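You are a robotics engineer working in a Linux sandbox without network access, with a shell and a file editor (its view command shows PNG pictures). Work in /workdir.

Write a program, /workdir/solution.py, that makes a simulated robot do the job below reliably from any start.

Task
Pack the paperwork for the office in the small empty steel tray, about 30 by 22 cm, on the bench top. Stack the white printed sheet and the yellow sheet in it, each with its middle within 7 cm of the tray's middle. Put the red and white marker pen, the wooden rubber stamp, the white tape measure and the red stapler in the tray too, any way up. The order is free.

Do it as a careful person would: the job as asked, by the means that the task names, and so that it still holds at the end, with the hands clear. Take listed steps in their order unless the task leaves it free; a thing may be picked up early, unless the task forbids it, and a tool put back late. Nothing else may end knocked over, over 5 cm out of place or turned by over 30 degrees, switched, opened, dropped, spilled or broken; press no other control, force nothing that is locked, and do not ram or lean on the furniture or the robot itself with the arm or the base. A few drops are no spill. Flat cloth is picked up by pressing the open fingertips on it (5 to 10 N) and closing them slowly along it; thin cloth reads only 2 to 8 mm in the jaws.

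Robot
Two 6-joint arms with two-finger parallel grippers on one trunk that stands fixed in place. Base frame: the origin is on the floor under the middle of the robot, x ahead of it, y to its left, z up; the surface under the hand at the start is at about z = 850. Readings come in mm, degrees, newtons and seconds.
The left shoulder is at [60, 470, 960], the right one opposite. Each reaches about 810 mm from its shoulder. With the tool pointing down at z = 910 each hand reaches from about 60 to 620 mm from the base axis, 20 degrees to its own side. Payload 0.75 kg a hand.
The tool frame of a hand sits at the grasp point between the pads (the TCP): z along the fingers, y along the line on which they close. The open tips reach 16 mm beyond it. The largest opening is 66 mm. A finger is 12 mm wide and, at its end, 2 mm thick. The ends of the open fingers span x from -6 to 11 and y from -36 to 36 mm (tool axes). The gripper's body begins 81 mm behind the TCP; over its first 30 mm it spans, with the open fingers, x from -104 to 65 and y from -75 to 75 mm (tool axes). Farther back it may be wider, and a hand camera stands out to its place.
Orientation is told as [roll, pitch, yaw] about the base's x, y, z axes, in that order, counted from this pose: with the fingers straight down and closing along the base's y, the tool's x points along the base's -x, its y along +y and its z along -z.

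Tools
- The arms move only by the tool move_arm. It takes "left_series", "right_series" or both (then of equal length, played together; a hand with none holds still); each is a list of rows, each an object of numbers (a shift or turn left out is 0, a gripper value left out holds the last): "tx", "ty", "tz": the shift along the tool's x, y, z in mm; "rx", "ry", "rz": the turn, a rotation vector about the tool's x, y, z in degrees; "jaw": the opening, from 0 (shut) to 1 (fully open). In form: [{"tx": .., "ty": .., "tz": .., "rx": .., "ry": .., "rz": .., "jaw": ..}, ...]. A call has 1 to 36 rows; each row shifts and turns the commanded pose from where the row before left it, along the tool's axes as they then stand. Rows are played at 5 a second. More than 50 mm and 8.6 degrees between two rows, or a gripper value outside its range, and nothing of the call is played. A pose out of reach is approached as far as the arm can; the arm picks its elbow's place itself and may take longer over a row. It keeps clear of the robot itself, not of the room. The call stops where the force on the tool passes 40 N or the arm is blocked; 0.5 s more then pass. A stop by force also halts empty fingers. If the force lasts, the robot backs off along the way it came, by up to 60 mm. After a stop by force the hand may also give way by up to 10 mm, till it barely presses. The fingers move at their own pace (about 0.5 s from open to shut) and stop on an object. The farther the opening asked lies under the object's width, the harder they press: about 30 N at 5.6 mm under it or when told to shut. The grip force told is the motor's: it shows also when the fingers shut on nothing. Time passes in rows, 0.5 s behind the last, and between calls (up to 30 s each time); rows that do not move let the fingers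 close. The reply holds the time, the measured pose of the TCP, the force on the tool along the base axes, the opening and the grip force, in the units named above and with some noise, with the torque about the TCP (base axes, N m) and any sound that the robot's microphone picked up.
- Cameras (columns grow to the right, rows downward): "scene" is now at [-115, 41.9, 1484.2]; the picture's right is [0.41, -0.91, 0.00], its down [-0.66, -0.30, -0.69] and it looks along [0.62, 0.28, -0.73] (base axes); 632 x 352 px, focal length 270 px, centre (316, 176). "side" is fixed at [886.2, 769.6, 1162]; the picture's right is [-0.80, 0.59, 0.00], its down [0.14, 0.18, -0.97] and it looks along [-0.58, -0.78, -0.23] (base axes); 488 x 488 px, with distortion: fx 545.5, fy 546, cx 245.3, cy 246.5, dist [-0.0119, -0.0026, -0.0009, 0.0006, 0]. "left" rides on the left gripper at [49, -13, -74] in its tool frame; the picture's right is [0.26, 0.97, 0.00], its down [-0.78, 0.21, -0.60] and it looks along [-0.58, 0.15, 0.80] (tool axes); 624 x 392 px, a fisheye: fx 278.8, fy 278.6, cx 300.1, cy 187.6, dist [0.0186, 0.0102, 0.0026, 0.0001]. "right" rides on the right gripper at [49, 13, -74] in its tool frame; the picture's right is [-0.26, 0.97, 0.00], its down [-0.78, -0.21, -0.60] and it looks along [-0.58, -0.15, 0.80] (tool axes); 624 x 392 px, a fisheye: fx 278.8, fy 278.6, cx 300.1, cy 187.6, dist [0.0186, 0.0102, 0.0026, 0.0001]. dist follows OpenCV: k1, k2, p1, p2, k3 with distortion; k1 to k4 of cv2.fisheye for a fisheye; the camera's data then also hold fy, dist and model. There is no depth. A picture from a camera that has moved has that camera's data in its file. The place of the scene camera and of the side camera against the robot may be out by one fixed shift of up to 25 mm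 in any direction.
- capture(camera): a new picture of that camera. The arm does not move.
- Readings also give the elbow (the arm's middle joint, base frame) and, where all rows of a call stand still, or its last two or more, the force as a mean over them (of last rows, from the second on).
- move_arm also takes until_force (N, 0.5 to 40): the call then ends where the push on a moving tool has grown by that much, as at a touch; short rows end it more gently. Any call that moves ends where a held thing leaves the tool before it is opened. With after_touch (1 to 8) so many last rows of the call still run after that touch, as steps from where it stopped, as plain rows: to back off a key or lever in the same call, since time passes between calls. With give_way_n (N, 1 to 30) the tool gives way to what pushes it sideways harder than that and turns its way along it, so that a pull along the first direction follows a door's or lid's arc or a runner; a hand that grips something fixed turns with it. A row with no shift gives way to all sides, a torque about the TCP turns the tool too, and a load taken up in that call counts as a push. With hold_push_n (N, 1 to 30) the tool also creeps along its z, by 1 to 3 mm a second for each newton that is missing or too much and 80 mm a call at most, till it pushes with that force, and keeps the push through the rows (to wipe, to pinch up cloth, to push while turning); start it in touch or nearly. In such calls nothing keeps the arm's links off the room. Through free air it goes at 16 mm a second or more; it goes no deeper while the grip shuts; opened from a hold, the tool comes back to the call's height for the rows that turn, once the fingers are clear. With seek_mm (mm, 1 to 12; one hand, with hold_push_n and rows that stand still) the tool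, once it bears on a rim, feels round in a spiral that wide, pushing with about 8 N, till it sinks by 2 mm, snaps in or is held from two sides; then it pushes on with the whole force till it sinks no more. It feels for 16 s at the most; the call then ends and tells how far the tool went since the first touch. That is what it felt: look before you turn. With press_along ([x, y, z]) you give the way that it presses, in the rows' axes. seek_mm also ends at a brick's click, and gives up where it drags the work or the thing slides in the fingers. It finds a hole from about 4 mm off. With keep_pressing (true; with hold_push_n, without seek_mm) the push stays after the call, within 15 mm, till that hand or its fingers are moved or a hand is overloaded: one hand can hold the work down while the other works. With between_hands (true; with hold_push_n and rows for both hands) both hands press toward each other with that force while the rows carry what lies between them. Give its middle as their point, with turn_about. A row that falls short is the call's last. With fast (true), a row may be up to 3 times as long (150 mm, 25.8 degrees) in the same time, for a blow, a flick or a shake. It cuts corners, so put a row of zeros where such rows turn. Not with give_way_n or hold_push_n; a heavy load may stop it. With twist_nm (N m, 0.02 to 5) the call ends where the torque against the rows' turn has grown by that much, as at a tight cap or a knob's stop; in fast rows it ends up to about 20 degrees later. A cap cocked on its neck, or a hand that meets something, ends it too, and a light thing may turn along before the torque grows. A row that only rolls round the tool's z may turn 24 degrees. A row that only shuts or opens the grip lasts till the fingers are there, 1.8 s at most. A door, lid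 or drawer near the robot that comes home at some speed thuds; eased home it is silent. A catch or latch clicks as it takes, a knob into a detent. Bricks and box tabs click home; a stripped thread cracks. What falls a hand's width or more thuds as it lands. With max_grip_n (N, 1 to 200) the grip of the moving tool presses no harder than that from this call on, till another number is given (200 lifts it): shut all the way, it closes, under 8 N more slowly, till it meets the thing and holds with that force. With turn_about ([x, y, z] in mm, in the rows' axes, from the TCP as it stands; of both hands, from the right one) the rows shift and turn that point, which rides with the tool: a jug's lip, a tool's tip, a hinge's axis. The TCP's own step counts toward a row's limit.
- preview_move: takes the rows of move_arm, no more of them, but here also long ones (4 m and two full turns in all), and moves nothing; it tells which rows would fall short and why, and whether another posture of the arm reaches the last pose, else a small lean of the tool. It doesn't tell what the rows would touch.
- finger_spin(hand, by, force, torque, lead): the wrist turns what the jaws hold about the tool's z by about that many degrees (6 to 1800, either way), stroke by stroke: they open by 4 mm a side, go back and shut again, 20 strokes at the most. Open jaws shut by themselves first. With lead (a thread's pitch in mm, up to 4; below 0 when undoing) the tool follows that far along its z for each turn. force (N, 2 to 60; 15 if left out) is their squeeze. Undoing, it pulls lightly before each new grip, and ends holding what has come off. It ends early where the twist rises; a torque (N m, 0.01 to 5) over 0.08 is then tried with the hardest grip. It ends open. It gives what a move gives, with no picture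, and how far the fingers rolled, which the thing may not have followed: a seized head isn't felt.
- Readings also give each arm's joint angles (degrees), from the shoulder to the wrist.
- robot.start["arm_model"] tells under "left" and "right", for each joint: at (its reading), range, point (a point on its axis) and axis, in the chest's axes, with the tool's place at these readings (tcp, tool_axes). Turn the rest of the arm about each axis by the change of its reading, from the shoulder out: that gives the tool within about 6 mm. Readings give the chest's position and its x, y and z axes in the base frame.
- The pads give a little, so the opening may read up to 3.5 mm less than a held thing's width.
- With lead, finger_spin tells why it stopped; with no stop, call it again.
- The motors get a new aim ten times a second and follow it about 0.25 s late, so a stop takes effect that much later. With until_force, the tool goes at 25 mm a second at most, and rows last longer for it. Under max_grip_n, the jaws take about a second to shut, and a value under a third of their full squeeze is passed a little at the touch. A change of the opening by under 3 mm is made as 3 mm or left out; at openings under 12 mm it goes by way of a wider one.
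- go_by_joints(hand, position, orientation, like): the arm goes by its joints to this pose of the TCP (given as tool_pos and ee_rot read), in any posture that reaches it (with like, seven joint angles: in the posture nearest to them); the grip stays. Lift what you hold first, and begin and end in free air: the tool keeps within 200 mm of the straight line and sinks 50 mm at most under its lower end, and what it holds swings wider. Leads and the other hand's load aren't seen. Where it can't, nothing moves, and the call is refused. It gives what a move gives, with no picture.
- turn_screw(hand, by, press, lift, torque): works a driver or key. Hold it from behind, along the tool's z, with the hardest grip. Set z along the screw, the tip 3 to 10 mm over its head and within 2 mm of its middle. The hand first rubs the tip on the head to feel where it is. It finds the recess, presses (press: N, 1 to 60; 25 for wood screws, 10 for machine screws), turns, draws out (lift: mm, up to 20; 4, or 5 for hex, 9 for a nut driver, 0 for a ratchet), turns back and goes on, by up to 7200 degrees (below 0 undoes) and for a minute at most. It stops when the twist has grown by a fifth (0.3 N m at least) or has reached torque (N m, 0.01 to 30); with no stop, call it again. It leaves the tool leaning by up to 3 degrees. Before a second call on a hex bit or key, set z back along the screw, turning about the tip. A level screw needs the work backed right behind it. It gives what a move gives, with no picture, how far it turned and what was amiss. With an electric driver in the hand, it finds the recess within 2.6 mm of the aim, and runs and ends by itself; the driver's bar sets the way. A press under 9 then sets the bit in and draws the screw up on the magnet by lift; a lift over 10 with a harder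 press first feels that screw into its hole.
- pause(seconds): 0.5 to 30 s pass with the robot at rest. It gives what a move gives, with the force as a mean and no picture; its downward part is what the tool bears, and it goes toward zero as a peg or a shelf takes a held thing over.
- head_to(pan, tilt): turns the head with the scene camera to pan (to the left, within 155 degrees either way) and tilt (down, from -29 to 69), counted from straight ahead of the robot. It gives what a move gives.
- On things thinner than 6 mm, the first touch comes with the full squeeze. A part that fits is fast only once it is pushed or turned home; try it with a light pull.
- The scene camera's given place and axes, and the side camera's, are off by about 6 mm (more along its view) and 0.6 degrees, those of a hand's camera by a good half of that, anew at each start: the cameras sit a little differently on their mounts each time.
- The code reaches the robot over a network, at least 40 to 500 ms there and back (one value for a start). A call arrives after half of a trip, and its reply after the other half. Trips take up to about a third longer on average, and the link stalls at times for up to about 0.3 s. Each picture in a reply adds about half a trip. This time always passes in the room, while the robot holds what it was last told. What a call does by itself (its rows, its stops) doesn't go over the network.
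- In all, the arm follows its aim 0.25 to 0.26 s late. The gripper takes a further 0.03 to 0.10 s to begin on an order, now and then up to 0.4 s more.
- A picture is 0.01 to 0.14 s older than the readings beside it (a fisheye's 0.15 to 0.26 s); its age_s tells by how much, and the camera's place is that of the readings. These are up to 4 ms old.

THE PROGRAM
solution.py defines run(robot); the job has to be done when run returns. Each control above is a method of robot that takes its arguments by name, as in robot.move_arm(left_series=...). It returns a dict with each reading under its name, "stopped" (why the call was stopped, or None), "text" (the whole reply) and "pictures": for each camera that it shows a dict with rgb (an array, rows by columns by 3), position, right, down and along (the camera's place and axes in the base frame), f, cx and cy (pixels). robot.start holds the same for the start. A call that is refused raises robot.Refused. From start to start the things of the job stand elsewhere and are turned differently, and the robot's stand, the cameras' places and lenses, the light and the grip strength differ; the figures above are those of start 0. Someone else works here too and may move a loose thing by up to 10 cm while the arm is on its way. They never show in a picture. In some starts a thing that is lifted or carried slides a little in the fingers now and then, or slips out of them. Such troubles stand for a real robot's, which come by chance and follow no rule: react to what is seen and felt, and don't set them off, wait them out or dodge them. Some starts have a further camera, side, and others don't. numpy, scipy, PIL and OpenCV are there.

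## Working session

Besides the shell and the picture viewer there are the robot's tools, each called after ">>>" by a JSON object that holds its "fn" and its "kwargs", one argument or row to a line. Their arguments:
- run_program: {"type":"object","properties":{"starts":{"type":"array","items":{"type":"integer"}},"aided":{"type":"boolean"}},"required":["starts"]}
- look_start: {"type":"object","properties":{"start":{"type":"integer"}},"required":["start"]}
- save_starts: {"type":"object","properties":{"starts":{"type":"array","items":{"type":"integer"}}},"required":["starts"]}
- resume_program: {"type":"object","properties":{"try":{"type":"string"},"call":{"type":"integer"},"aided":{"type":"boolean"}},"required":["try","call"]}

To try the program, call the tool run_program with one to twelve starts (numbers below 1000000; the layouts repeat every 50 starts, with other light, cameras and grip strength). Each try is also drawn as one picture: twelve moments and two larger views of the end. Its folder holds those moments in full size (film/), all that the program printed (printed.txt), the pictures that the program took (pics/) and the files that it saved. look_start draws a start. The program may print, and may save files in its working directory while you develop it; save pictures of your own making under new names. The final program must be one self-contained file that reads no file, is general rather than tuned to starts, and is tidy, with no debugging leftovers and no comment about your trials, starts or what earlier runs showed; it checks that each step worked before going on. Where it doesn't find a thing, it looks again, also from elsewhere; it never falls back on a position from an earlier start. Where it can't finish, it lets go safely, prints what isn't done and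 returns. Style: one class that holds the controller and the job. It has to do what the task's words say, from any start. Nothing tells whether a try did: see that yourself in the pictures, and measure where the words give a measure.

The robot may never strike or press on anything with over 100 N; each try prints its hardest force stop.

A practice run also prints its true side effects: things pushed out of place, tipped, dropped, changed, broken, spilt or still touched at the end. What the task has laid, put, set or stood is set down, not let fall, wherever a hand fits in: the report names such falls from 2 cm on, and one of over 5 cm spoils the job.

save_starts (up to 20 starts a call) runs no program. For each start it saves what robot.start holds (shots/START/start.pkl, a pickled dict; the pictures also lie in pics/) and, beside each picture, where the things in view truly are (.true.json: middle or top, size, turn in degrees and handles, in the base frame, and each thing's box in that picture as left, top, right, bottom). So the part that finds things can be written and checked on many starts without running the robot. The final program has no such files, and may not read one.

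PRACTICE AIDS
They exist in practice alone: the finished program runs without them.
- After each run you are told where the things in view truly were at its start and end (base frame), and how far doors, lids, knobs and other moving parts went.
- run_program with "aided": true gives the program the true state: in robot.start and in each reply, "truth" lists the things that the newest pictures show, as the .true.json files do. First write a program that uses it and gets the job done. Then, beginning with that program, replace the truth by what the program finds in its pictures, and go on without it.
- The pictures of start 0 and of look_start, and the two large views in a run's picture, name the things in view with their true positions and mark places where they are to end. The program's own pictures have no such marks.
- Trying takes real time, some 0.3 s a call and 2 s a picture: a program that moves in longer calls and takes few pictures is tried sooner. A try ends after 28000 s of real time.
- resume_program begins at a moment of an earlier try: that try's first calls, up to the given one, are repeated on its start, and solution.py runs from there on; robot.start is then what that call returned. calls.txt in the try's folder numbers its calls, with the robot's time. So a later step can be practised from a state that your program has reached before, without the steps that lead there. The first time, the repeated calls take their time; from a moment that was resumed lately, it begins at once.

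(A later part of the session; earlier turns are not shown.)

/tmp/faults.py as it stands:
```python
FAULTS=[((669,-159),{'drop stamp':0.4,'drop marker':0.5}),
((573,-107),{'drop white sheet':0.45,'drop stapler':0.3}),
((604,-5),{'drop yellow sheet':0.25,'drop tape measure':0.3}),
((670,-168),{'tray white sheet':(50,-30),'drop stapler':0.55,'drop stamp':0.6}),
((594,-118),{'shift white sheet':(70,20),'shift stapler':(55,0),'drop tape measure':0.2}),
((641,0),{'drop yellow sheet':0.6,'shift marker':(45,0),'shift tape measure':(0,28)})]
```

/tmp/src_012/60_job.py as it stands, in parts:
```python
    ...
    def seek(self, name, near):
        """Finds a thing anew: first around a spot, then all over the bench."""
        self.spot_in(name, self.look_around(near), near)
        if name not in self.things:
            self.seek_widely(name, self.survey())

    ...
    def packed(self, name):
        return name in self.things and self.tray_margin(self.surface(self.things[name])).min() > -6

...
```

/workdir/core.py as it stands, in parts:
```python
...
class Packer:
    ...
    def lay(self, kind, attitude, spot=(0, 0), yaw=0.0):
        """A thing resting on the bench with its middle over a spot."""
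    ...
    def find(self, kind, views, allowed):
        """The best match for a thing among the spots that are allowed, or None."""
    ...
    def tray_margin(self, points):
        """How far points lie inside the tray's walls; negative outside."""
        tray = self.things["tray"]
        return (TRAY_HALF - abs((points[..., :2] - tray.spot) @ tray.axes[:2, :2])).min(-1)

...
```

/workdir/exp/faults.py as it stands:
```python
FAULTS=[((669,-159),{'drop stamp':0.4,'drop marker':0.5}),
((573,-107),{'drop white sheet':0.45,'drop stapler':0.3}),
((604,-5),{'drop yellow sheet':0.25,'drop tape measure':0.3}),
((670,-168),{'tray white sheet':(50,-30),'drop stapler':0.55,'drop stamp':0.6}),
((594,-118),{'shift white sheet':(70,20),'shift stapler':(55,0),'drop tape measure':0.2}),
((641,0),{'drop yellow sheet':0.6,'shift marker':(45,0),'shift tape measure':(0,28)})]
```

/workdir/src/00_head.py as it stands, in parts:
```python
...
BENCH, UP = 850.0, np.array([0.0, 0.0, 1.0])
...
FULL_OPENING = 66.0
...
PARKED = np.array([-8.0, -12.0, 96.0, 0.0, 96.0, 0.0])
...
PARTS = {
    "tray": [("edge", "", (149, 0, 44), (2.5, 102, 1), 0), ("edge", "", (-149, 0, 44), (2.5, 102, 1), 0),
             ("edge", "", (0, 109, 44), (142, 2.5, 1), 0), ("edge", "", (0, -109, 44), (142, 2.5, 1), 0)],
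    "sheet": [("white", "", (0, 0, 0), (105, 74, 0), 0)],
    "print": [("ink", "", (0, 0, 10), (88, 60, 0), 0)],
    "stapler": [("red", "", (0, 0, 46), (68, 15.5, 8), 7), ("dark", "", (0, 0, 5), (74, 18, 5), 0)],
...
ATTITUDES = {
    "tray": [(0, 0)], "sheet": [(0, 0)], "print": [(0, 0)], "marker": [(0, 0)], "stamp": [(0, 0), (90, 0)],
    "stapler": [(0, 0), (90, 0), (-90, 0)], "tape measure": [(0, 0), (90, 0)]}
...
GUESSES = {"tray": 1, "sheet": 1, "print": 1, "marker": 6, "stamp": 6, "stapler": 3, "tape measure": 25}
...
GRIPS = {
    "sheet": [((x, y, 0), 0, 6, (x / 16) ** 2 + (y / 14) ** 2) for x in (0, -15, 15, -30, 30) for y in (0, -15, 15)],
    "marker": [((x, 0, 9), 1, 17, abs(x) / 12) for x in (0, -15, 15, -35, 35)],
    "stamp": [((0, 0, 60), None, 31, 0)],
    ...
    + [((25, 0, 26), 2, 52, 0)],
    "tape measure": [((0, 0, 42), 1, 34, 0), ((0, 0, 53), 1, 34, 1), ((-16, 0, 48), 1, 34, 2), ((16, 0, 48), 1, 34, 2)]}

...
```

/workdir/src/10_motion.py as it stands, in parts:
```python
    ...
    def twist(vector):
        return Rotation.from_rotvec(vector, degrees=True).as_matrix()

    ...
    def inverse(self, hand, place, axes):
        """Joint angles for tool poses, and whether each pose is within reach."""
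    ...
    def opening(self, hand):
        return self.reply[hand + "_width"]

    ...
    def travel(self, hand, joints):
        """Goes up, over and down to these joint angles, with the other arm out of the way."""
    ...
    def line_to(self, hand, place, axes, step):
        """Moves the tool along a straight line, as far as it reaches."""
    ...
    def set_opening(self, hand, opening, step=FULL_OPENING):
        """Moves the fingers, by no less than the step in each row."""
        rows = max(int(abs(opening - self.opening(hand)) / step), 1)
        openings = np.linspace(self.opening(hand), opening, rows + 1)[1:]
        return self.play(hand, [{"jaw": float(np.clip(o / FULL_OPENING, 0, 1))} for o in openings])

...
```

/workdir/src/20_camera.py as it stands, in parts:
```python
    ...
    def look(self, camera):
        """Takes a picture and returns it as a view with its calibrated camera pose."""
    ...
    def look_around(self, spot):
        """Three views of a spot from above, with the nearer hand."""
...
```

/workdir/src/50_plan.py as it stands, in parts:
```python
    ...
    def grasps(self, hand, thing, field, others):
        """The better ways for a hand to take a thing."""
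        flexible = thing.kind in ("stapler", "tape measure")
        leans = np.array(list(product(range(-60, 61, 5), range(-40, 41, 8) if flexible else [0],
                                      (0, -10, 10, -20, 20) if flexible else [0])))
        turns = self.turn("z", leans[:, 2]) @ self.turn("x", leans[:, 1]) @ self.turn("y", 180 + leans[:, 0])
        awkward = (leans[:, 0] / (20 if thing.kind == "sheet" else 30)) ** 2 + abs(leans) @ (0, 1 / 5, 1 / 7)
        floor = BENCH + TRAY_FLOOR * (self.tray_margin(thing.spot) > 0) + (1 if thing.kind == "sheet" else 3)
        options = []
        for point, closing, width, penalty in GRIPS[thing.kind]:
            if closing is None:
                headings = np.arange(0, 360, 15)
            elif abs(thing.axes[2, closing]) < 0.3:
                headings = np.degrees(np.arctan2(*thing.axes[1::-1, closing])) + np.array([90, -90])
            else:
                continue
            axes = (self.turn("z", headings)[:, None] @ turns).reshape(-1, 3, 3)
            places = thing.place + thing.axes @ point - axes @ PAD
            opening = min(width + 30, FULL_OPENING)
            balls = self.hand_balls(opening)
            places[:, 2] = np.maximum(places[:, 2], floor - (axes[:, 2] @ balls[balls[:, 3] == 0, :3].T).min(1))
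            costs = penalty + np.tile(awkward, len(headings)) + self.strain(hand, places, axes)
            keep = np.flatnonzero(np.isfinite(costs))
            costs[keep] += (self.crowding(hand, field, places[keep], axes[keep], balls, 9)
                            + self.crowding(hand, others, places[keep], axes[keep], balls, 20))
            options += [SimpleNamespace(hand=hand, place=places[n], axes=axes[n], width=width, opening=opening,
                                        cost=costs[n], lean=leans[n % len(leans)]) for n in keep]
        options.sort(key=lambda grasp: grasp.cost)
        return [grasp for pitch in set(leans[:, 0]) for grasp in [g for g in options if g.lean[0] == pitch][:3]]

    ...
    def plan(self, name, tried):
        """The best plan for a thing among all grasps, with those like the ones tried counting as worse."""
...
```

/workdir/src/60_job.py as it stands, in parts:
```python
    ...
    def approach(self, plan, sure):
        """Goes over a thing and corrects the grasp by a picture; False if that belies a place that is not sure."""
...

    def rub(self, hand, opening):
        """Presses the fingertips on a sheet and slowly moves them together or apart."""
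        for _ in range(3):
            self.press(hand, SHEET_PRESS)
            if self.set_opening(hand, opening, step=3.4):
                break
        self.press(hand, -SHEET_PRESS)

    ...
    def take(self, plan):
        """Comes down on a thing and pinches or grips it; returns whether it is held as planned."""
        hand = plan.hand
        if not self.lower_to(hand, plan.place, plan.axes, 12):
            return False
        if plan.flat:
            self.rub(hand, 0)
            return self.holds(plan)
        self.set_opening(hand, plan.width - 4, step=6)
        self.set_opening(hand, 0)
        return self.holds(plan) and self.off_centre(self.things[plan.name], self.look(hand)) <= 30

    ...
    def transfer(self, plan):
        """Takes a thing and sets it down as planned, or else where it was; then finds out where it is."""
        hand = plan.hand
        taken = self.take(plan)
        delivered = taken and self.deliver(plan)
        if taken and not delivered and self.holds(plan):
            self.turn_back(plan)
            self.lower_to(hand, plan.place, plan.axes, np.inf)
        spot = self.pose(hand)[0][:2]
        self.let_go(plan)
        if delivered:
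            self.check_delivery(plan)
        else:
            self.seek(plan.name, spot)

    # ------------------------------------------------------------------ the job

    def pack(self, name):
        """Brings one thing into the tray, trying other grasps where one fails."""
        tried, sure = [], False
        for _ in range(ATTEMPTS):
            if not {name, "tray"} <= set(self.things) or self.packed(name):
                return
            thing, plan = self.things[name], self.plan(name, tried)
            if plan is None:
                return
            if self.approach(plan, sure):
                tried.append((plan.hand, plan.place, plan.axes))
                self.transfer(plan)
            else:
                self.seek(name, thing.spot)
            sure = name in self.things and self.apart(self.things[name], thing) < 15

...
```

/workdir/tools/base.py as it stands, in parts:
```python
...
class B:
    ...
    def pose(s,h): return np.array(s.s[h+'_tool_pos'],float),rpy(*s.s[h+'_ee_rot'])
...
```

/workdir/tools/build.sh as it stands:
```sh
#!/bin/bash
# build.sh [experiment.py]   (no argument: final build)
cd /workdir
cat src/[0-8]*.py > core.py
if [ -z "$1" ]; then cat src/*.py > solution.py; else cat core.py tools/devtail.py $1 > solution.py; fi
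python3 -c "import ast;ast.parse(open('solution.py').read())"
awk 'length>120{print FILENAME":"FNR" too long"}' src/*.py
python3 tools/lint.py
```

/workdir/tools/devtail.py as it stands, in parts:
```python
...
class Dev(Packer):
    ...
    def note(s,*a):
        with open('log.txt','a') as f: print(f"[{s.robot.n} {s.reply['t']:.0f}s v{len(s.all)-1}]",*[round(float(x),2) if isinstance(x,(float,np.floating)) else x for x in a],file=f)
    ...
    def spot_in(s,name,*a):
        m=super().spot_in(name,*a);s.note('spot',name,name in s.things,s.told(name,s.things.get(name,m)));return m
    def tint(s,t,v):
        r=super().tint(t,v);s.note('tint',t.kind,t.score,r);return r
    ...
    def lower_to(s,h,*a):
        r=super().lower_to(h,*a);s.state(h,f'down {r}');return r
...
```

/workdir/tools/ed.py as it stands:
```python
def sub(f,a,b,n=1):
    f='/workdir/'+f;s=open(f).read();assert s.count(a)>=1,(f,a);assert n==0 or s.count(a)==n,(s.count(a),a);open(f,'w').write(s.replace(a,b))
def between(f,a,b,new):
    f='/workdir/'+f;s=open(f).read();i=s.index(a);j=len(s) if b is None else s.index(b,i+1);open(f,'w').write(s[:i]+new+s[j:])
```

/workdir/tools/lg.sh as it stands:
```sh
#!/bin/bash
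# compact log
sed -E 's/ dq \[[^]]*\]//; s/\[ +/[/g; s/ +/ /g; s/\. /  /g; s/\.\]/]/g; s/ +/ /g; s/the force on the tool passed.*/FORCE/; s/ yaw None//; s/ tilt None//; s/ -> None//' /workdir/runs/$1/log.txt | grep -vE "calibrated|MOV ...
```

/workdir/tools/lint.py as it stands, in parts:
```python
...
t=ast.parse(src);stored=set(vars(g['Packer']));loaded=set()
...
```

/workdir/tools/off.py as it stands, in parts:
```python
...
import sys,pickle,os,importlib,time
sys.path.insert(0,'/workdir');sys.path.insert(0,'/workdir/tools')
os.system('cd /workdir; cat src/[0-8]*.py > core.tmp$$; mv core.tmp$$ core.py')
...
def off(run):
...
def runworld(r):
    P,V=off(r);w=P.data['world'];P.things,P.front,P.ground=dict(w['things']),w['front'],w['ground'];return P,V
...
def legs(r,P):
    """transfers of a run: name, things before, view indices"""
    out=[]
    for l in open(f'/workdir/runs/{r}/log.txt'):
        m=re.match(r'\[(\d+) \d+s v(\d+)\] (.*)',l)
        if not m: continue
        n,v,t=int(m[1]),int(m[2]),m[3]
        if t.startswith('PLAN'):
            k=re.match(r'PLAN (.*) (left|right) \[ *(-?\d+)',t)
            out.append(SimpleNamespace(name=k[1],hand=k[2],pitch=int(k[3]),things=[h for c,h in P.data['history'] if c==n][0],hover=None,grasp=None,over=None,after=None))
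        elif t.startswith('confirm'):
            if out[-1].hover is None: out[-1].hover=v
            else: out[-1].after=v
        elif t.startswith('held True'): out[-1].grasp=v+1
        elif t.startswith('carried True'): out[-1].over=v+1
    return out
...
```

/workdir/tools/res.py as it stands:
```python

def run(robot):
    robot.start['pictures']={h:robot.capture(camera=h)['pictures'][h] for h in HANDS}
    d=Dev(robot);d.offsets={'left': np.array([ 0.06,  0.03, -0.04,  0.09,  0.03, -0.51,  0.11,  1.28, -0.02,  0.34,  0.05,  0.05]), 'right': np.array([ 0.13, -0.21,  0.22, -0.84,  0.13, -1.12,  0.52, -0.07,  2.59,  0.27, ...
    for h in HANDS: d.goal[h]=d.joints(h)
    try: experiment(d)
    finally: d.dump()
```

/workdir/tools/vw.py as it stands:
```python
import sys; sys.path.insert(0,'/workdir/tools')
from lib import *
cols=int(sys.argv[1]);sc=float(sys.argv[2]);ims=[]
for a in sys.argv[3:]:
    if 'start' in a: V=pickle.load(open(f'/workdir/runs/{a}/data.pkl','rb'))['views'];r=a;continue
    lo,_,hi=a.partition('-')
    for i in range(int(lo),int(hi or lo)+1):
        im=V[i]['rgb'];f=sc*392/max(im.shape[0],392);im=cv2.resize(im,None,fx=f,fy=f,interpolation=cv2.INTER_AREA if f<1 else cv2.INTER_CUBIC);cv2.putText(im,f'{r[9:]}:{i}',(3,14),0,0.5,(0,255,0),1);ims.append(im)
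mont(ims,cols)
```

>>> {"fn": "resume_program", "kwargs": {
  "try": "015_start16",
  "call": 141,
  "aided": true
}}

```text
start 16: the program ran to its end; ended at 522 s after 114 calls; force stops 0; side effects: none; picture: runs/020_start16/film.png
truly, at the start (base frame, mm): cube test sheet middle [410.0, -90.0, 850.0], its own corners [[493.0, 8.0, 850.0], [345.0, 21.0, 850.0], [327.0, -188.0, 850.0], [475.0, -201.0, 850.0]], 100% lying open; sample tray middle [440.0, 150.0, 872.0], turned 0.0 degrees; delivery note middle [410.0, 390.0, 850.0], its own corners [[471.0, 503.0, 850.0], [324.0, 485.0, 850.0], [349.0, 277.0, 850.0], [496.0, 295.0, 850.0]], 100% lying open; marker pen middle [514.0, -328.0, 859.0], turned 21.0 degrees; rubber stamp middle [405.0, -275.0, 889.0], turned 61.0 degrees; stapler middle [604.0, -5.0, 866.0], turned 172.0 degrees; tape measure middle [617.0, 379.0, 883.0], turned -139.0 degrees; rebound hammer plunger middle [700.0, 267.0, 875.0], slid to -0.0 (shut 0.0, open 60.0); stapler arm middle [603.0, -5.0, 891.0], turned to -0.0 degrees (shut 0.0, open 9.0); rebound hammer middle [700.0, 420.0, 877.0], turned -90.0 degrees; mould oil pot middle [730.0, 130.0, 872.0], turned -90.0 degrees
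truly, at the end (base frame, mm): cube test sheet middle [420.0, 167.0, 857.0], its own corners [[531.0, 105.0, 854.0], [511.0, 252.0, 855.0], [312.0, 231.0, 854.0], [324.0, 83.0, 854.0]], 100% lying open; sample tray middle [435.0, 147.0, 872.0], turned 0.0 degrees; delivery note middle [437.0, 147.0, 872.0], its own corners [[499.0, 76.0, 908.0], [525.0, 210.0, 859.0], [365.0, 214.0, 913.0], [351.0, 79.0, 861.0]], 72% lying open; marker pen middle [514.0, -328.0, 859.0], turned 21.0 degrees; rubber stamp middle [405.0, -275.0, 889.0], turned 61.0 degrees; stapler middle [604.0, -5.0, 866.0], turned 172.0 degrees; tape measure middle [586.0, 305.0, 866.0], turned -135.0 degrees; rebound hammer middle [700.0, 420.0, 877.0], turned -90.0 degrees; rebound hammer plunger middle [700.0, 267.0, 875.0], slid to -0.0 (shut 0.0, open 60.0); probe thermometer middle [340.0, -670.0, 860.0], turned -90.0 degrees; cover meter middle [450.0, -731.0, 893.0], turned -90.0 degrees; mould of fresh concrete middle [640.0, -550.0, 906.0], turned -90.0 degrees; mould oil pot middle [730.0, 130.0, 872.0], turned -90.0 degrees; ultrasonic pulse tester sliding probe middle [870.0, 244.0, 914.0], slid to 0.0 (shut 0.0, open 46.0); mould of fresh concrete middle [640.0, -720.0, 906.0], turned -90.0 degrees; stapler arm middle [603.0, -5.0, 891.0], turned to -0.0 degrees (shut 0.0, open 9.0)
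truly, parts that move: rebound hammer plunger slides from 0 (shut) to 60 (open) mm: -0 at the start, -0 to -0 on the way, -0 at the end; stapler arm turns from 0 (shut) to 9 (open) degrees: -0 at the start, -0 to -0 on the way, -0 at the end; bench scale tare button slides from 0 (shut) to 2 (open) mm: -0 at the start, -0 to -0 on the way, -0 at the end; ultrasonic pulse tester sliding probe slides from 0 (shut) to 46 (open) mm: 0 at the start, 0 to 0 on the way, 0 at the end; ultrasonic pulse tester pulse button slides from 0 (shut) to 4 (open) mm: -0 at the start, -0 to -0 on the way, -0 at the end
```

```bash
cd /workdir && r=$(ls runs | tail -1); echo $r; tools/lg.sh $r 130 | grep -v "down True" | head -50
```

```text
020_start16
[6 324s v2] spot tape measure True [547 375] yaw 212 att 90 score 0.70 | truth d [-1 2] z 866.0 yaw -148.0 tilt 90
[10 341s v2] try 5 6 [8 0 16] [547 375] yaw 212 att 90 score 0.70 | truth d [-1 2] z 866.0 yaw -148.0 tilt 90
[12 342s v3] 0 [0 -0 -1] 17.1 [548.0, 373.0, 866.0] 90
[14 344s v4] 20 [0 2 0] 0.4 [552.0, 368.0, 866.0] 90
[16 347s v5] 40 [1 2 5] 2.3 [556.0, 359.0, 866.0] 90
[18 348s v6] 55 [2 3 10] 8.8 [560.0, 355.0, 866.0] 90
[20 350s v7] 70 [5 3 16] 13.6 [565.0, 350.0, 866.0] 89
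[22 352s v8] 80 [7 0 23] 20.3 [568.0, 347.0, 870.0] 82
[33 376s v11] spot tape measure True [569 343] yaw 217 att 90 score 0.70 | truth d [-1 3] z 866.0 yaw -141.0 tilt 90
[37 391s v11] try 7 4 [8 0 16] [569 343] yaw 217 att 90 score 0.70 | truth d [-1 3] z 866.0 yaw -141.0 tilt 90
[39 393s v12] 0 [-0 -1 -1] 6.1 [570.0, 340.0, 866.0] 90
[41 395s v13] 20 [1 -0 3] -4.6 [570.0, 340.0, 866.0] 90
[43 397s v14] 40 [-0 0 3] -4.5 [570.0, 340.0, 866.0] 90
[45 399s v15] 55 [0 0 3] -5.9 [570.0, 340.0, 866.0] 90
[47 401s v16] 70 [0 1 4] -3.9 [570.0, 340.0, 866.0] 90
[49 402s v17] 80 [0 0 3] -3.7 [570.0, 340.0, 866.0] 90
 >> call 50 MOVED cube test sheet [427.0, 171.0, 857.0] -> [420.0, 167.0, 857.0]
[59 424s v20] spot tape measure True [569 342] yaw 219 att 90 score 0.68 | truth d [-1 2] z 866.0 yaw -141.0 tilt 90
[63 440s v20] try 4 9 [8 0 16] [569 342] yaw 219 att 90 score 0.68 | truth d [-1 2] z 866.0 yaw -141.0 tilt 90
[65 441s v21] 0 [0 -0 -0] 6.1 [570.0, 340.0, 866.0] 90
[67 444s v22] 20 [1 3 0] -3.5 [572.0, 339.0, 866.0] 90
[69 446s v23] 40 [1 2 -1] -3.3 [574.0, 338.0, 866.0] 90
[71 448s v24] 55 [2 2 -1] -4.1 [574.0, 338.0, 866.0] 90
[73 449s v25] 70 [1 2 -1] -4.2 [574.0, 338.0, 866.0] 90
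[75 451s v26] 80 [3 -0 -2] 4.8 [574.0, 338.0, 866.0] 90
[85 472s v29] spot tape measure True [573 339] yaw 219 att 90 score 0.69 | truth d [-1 1] z 866.0 yaw -142.0 tilt 90
[89 488s v29] try 8 9 [8 0 16] [573 339] yaw 219 att 90 score 0.69 | truth d [-1 1] z 866.0 yaw -142.0 tilt 90
[91 490s v30] 0 [2 0 -0] 17.9 [574.0, 338.0, 866.0] 90
[93 492s v31] 20 [2 3 -1] -1.8 [577.0, 333.0, 866.0] 90
[95 494s v32] 40 [2 2 3] -1.7 [581.0, 326.0, 866.0] 90
[97 496s v33] 55 [4 3 7] 2.9 [586.0, 320.0, 866.0] 90
[99 498s v34] 70 [4 4 13] 8.0 [590.0, 316.0, 866.0] 90
[101 500s v35] 80 [5 4 20] 11.2 [592.0, 314.0, 867.0] 88
[112 522s v38] spot tape measure True [585 307] yaw 227 att 90 score 0.66 | truth d [-1 2] z 866.0 yaw -135.0 tilt 90
```

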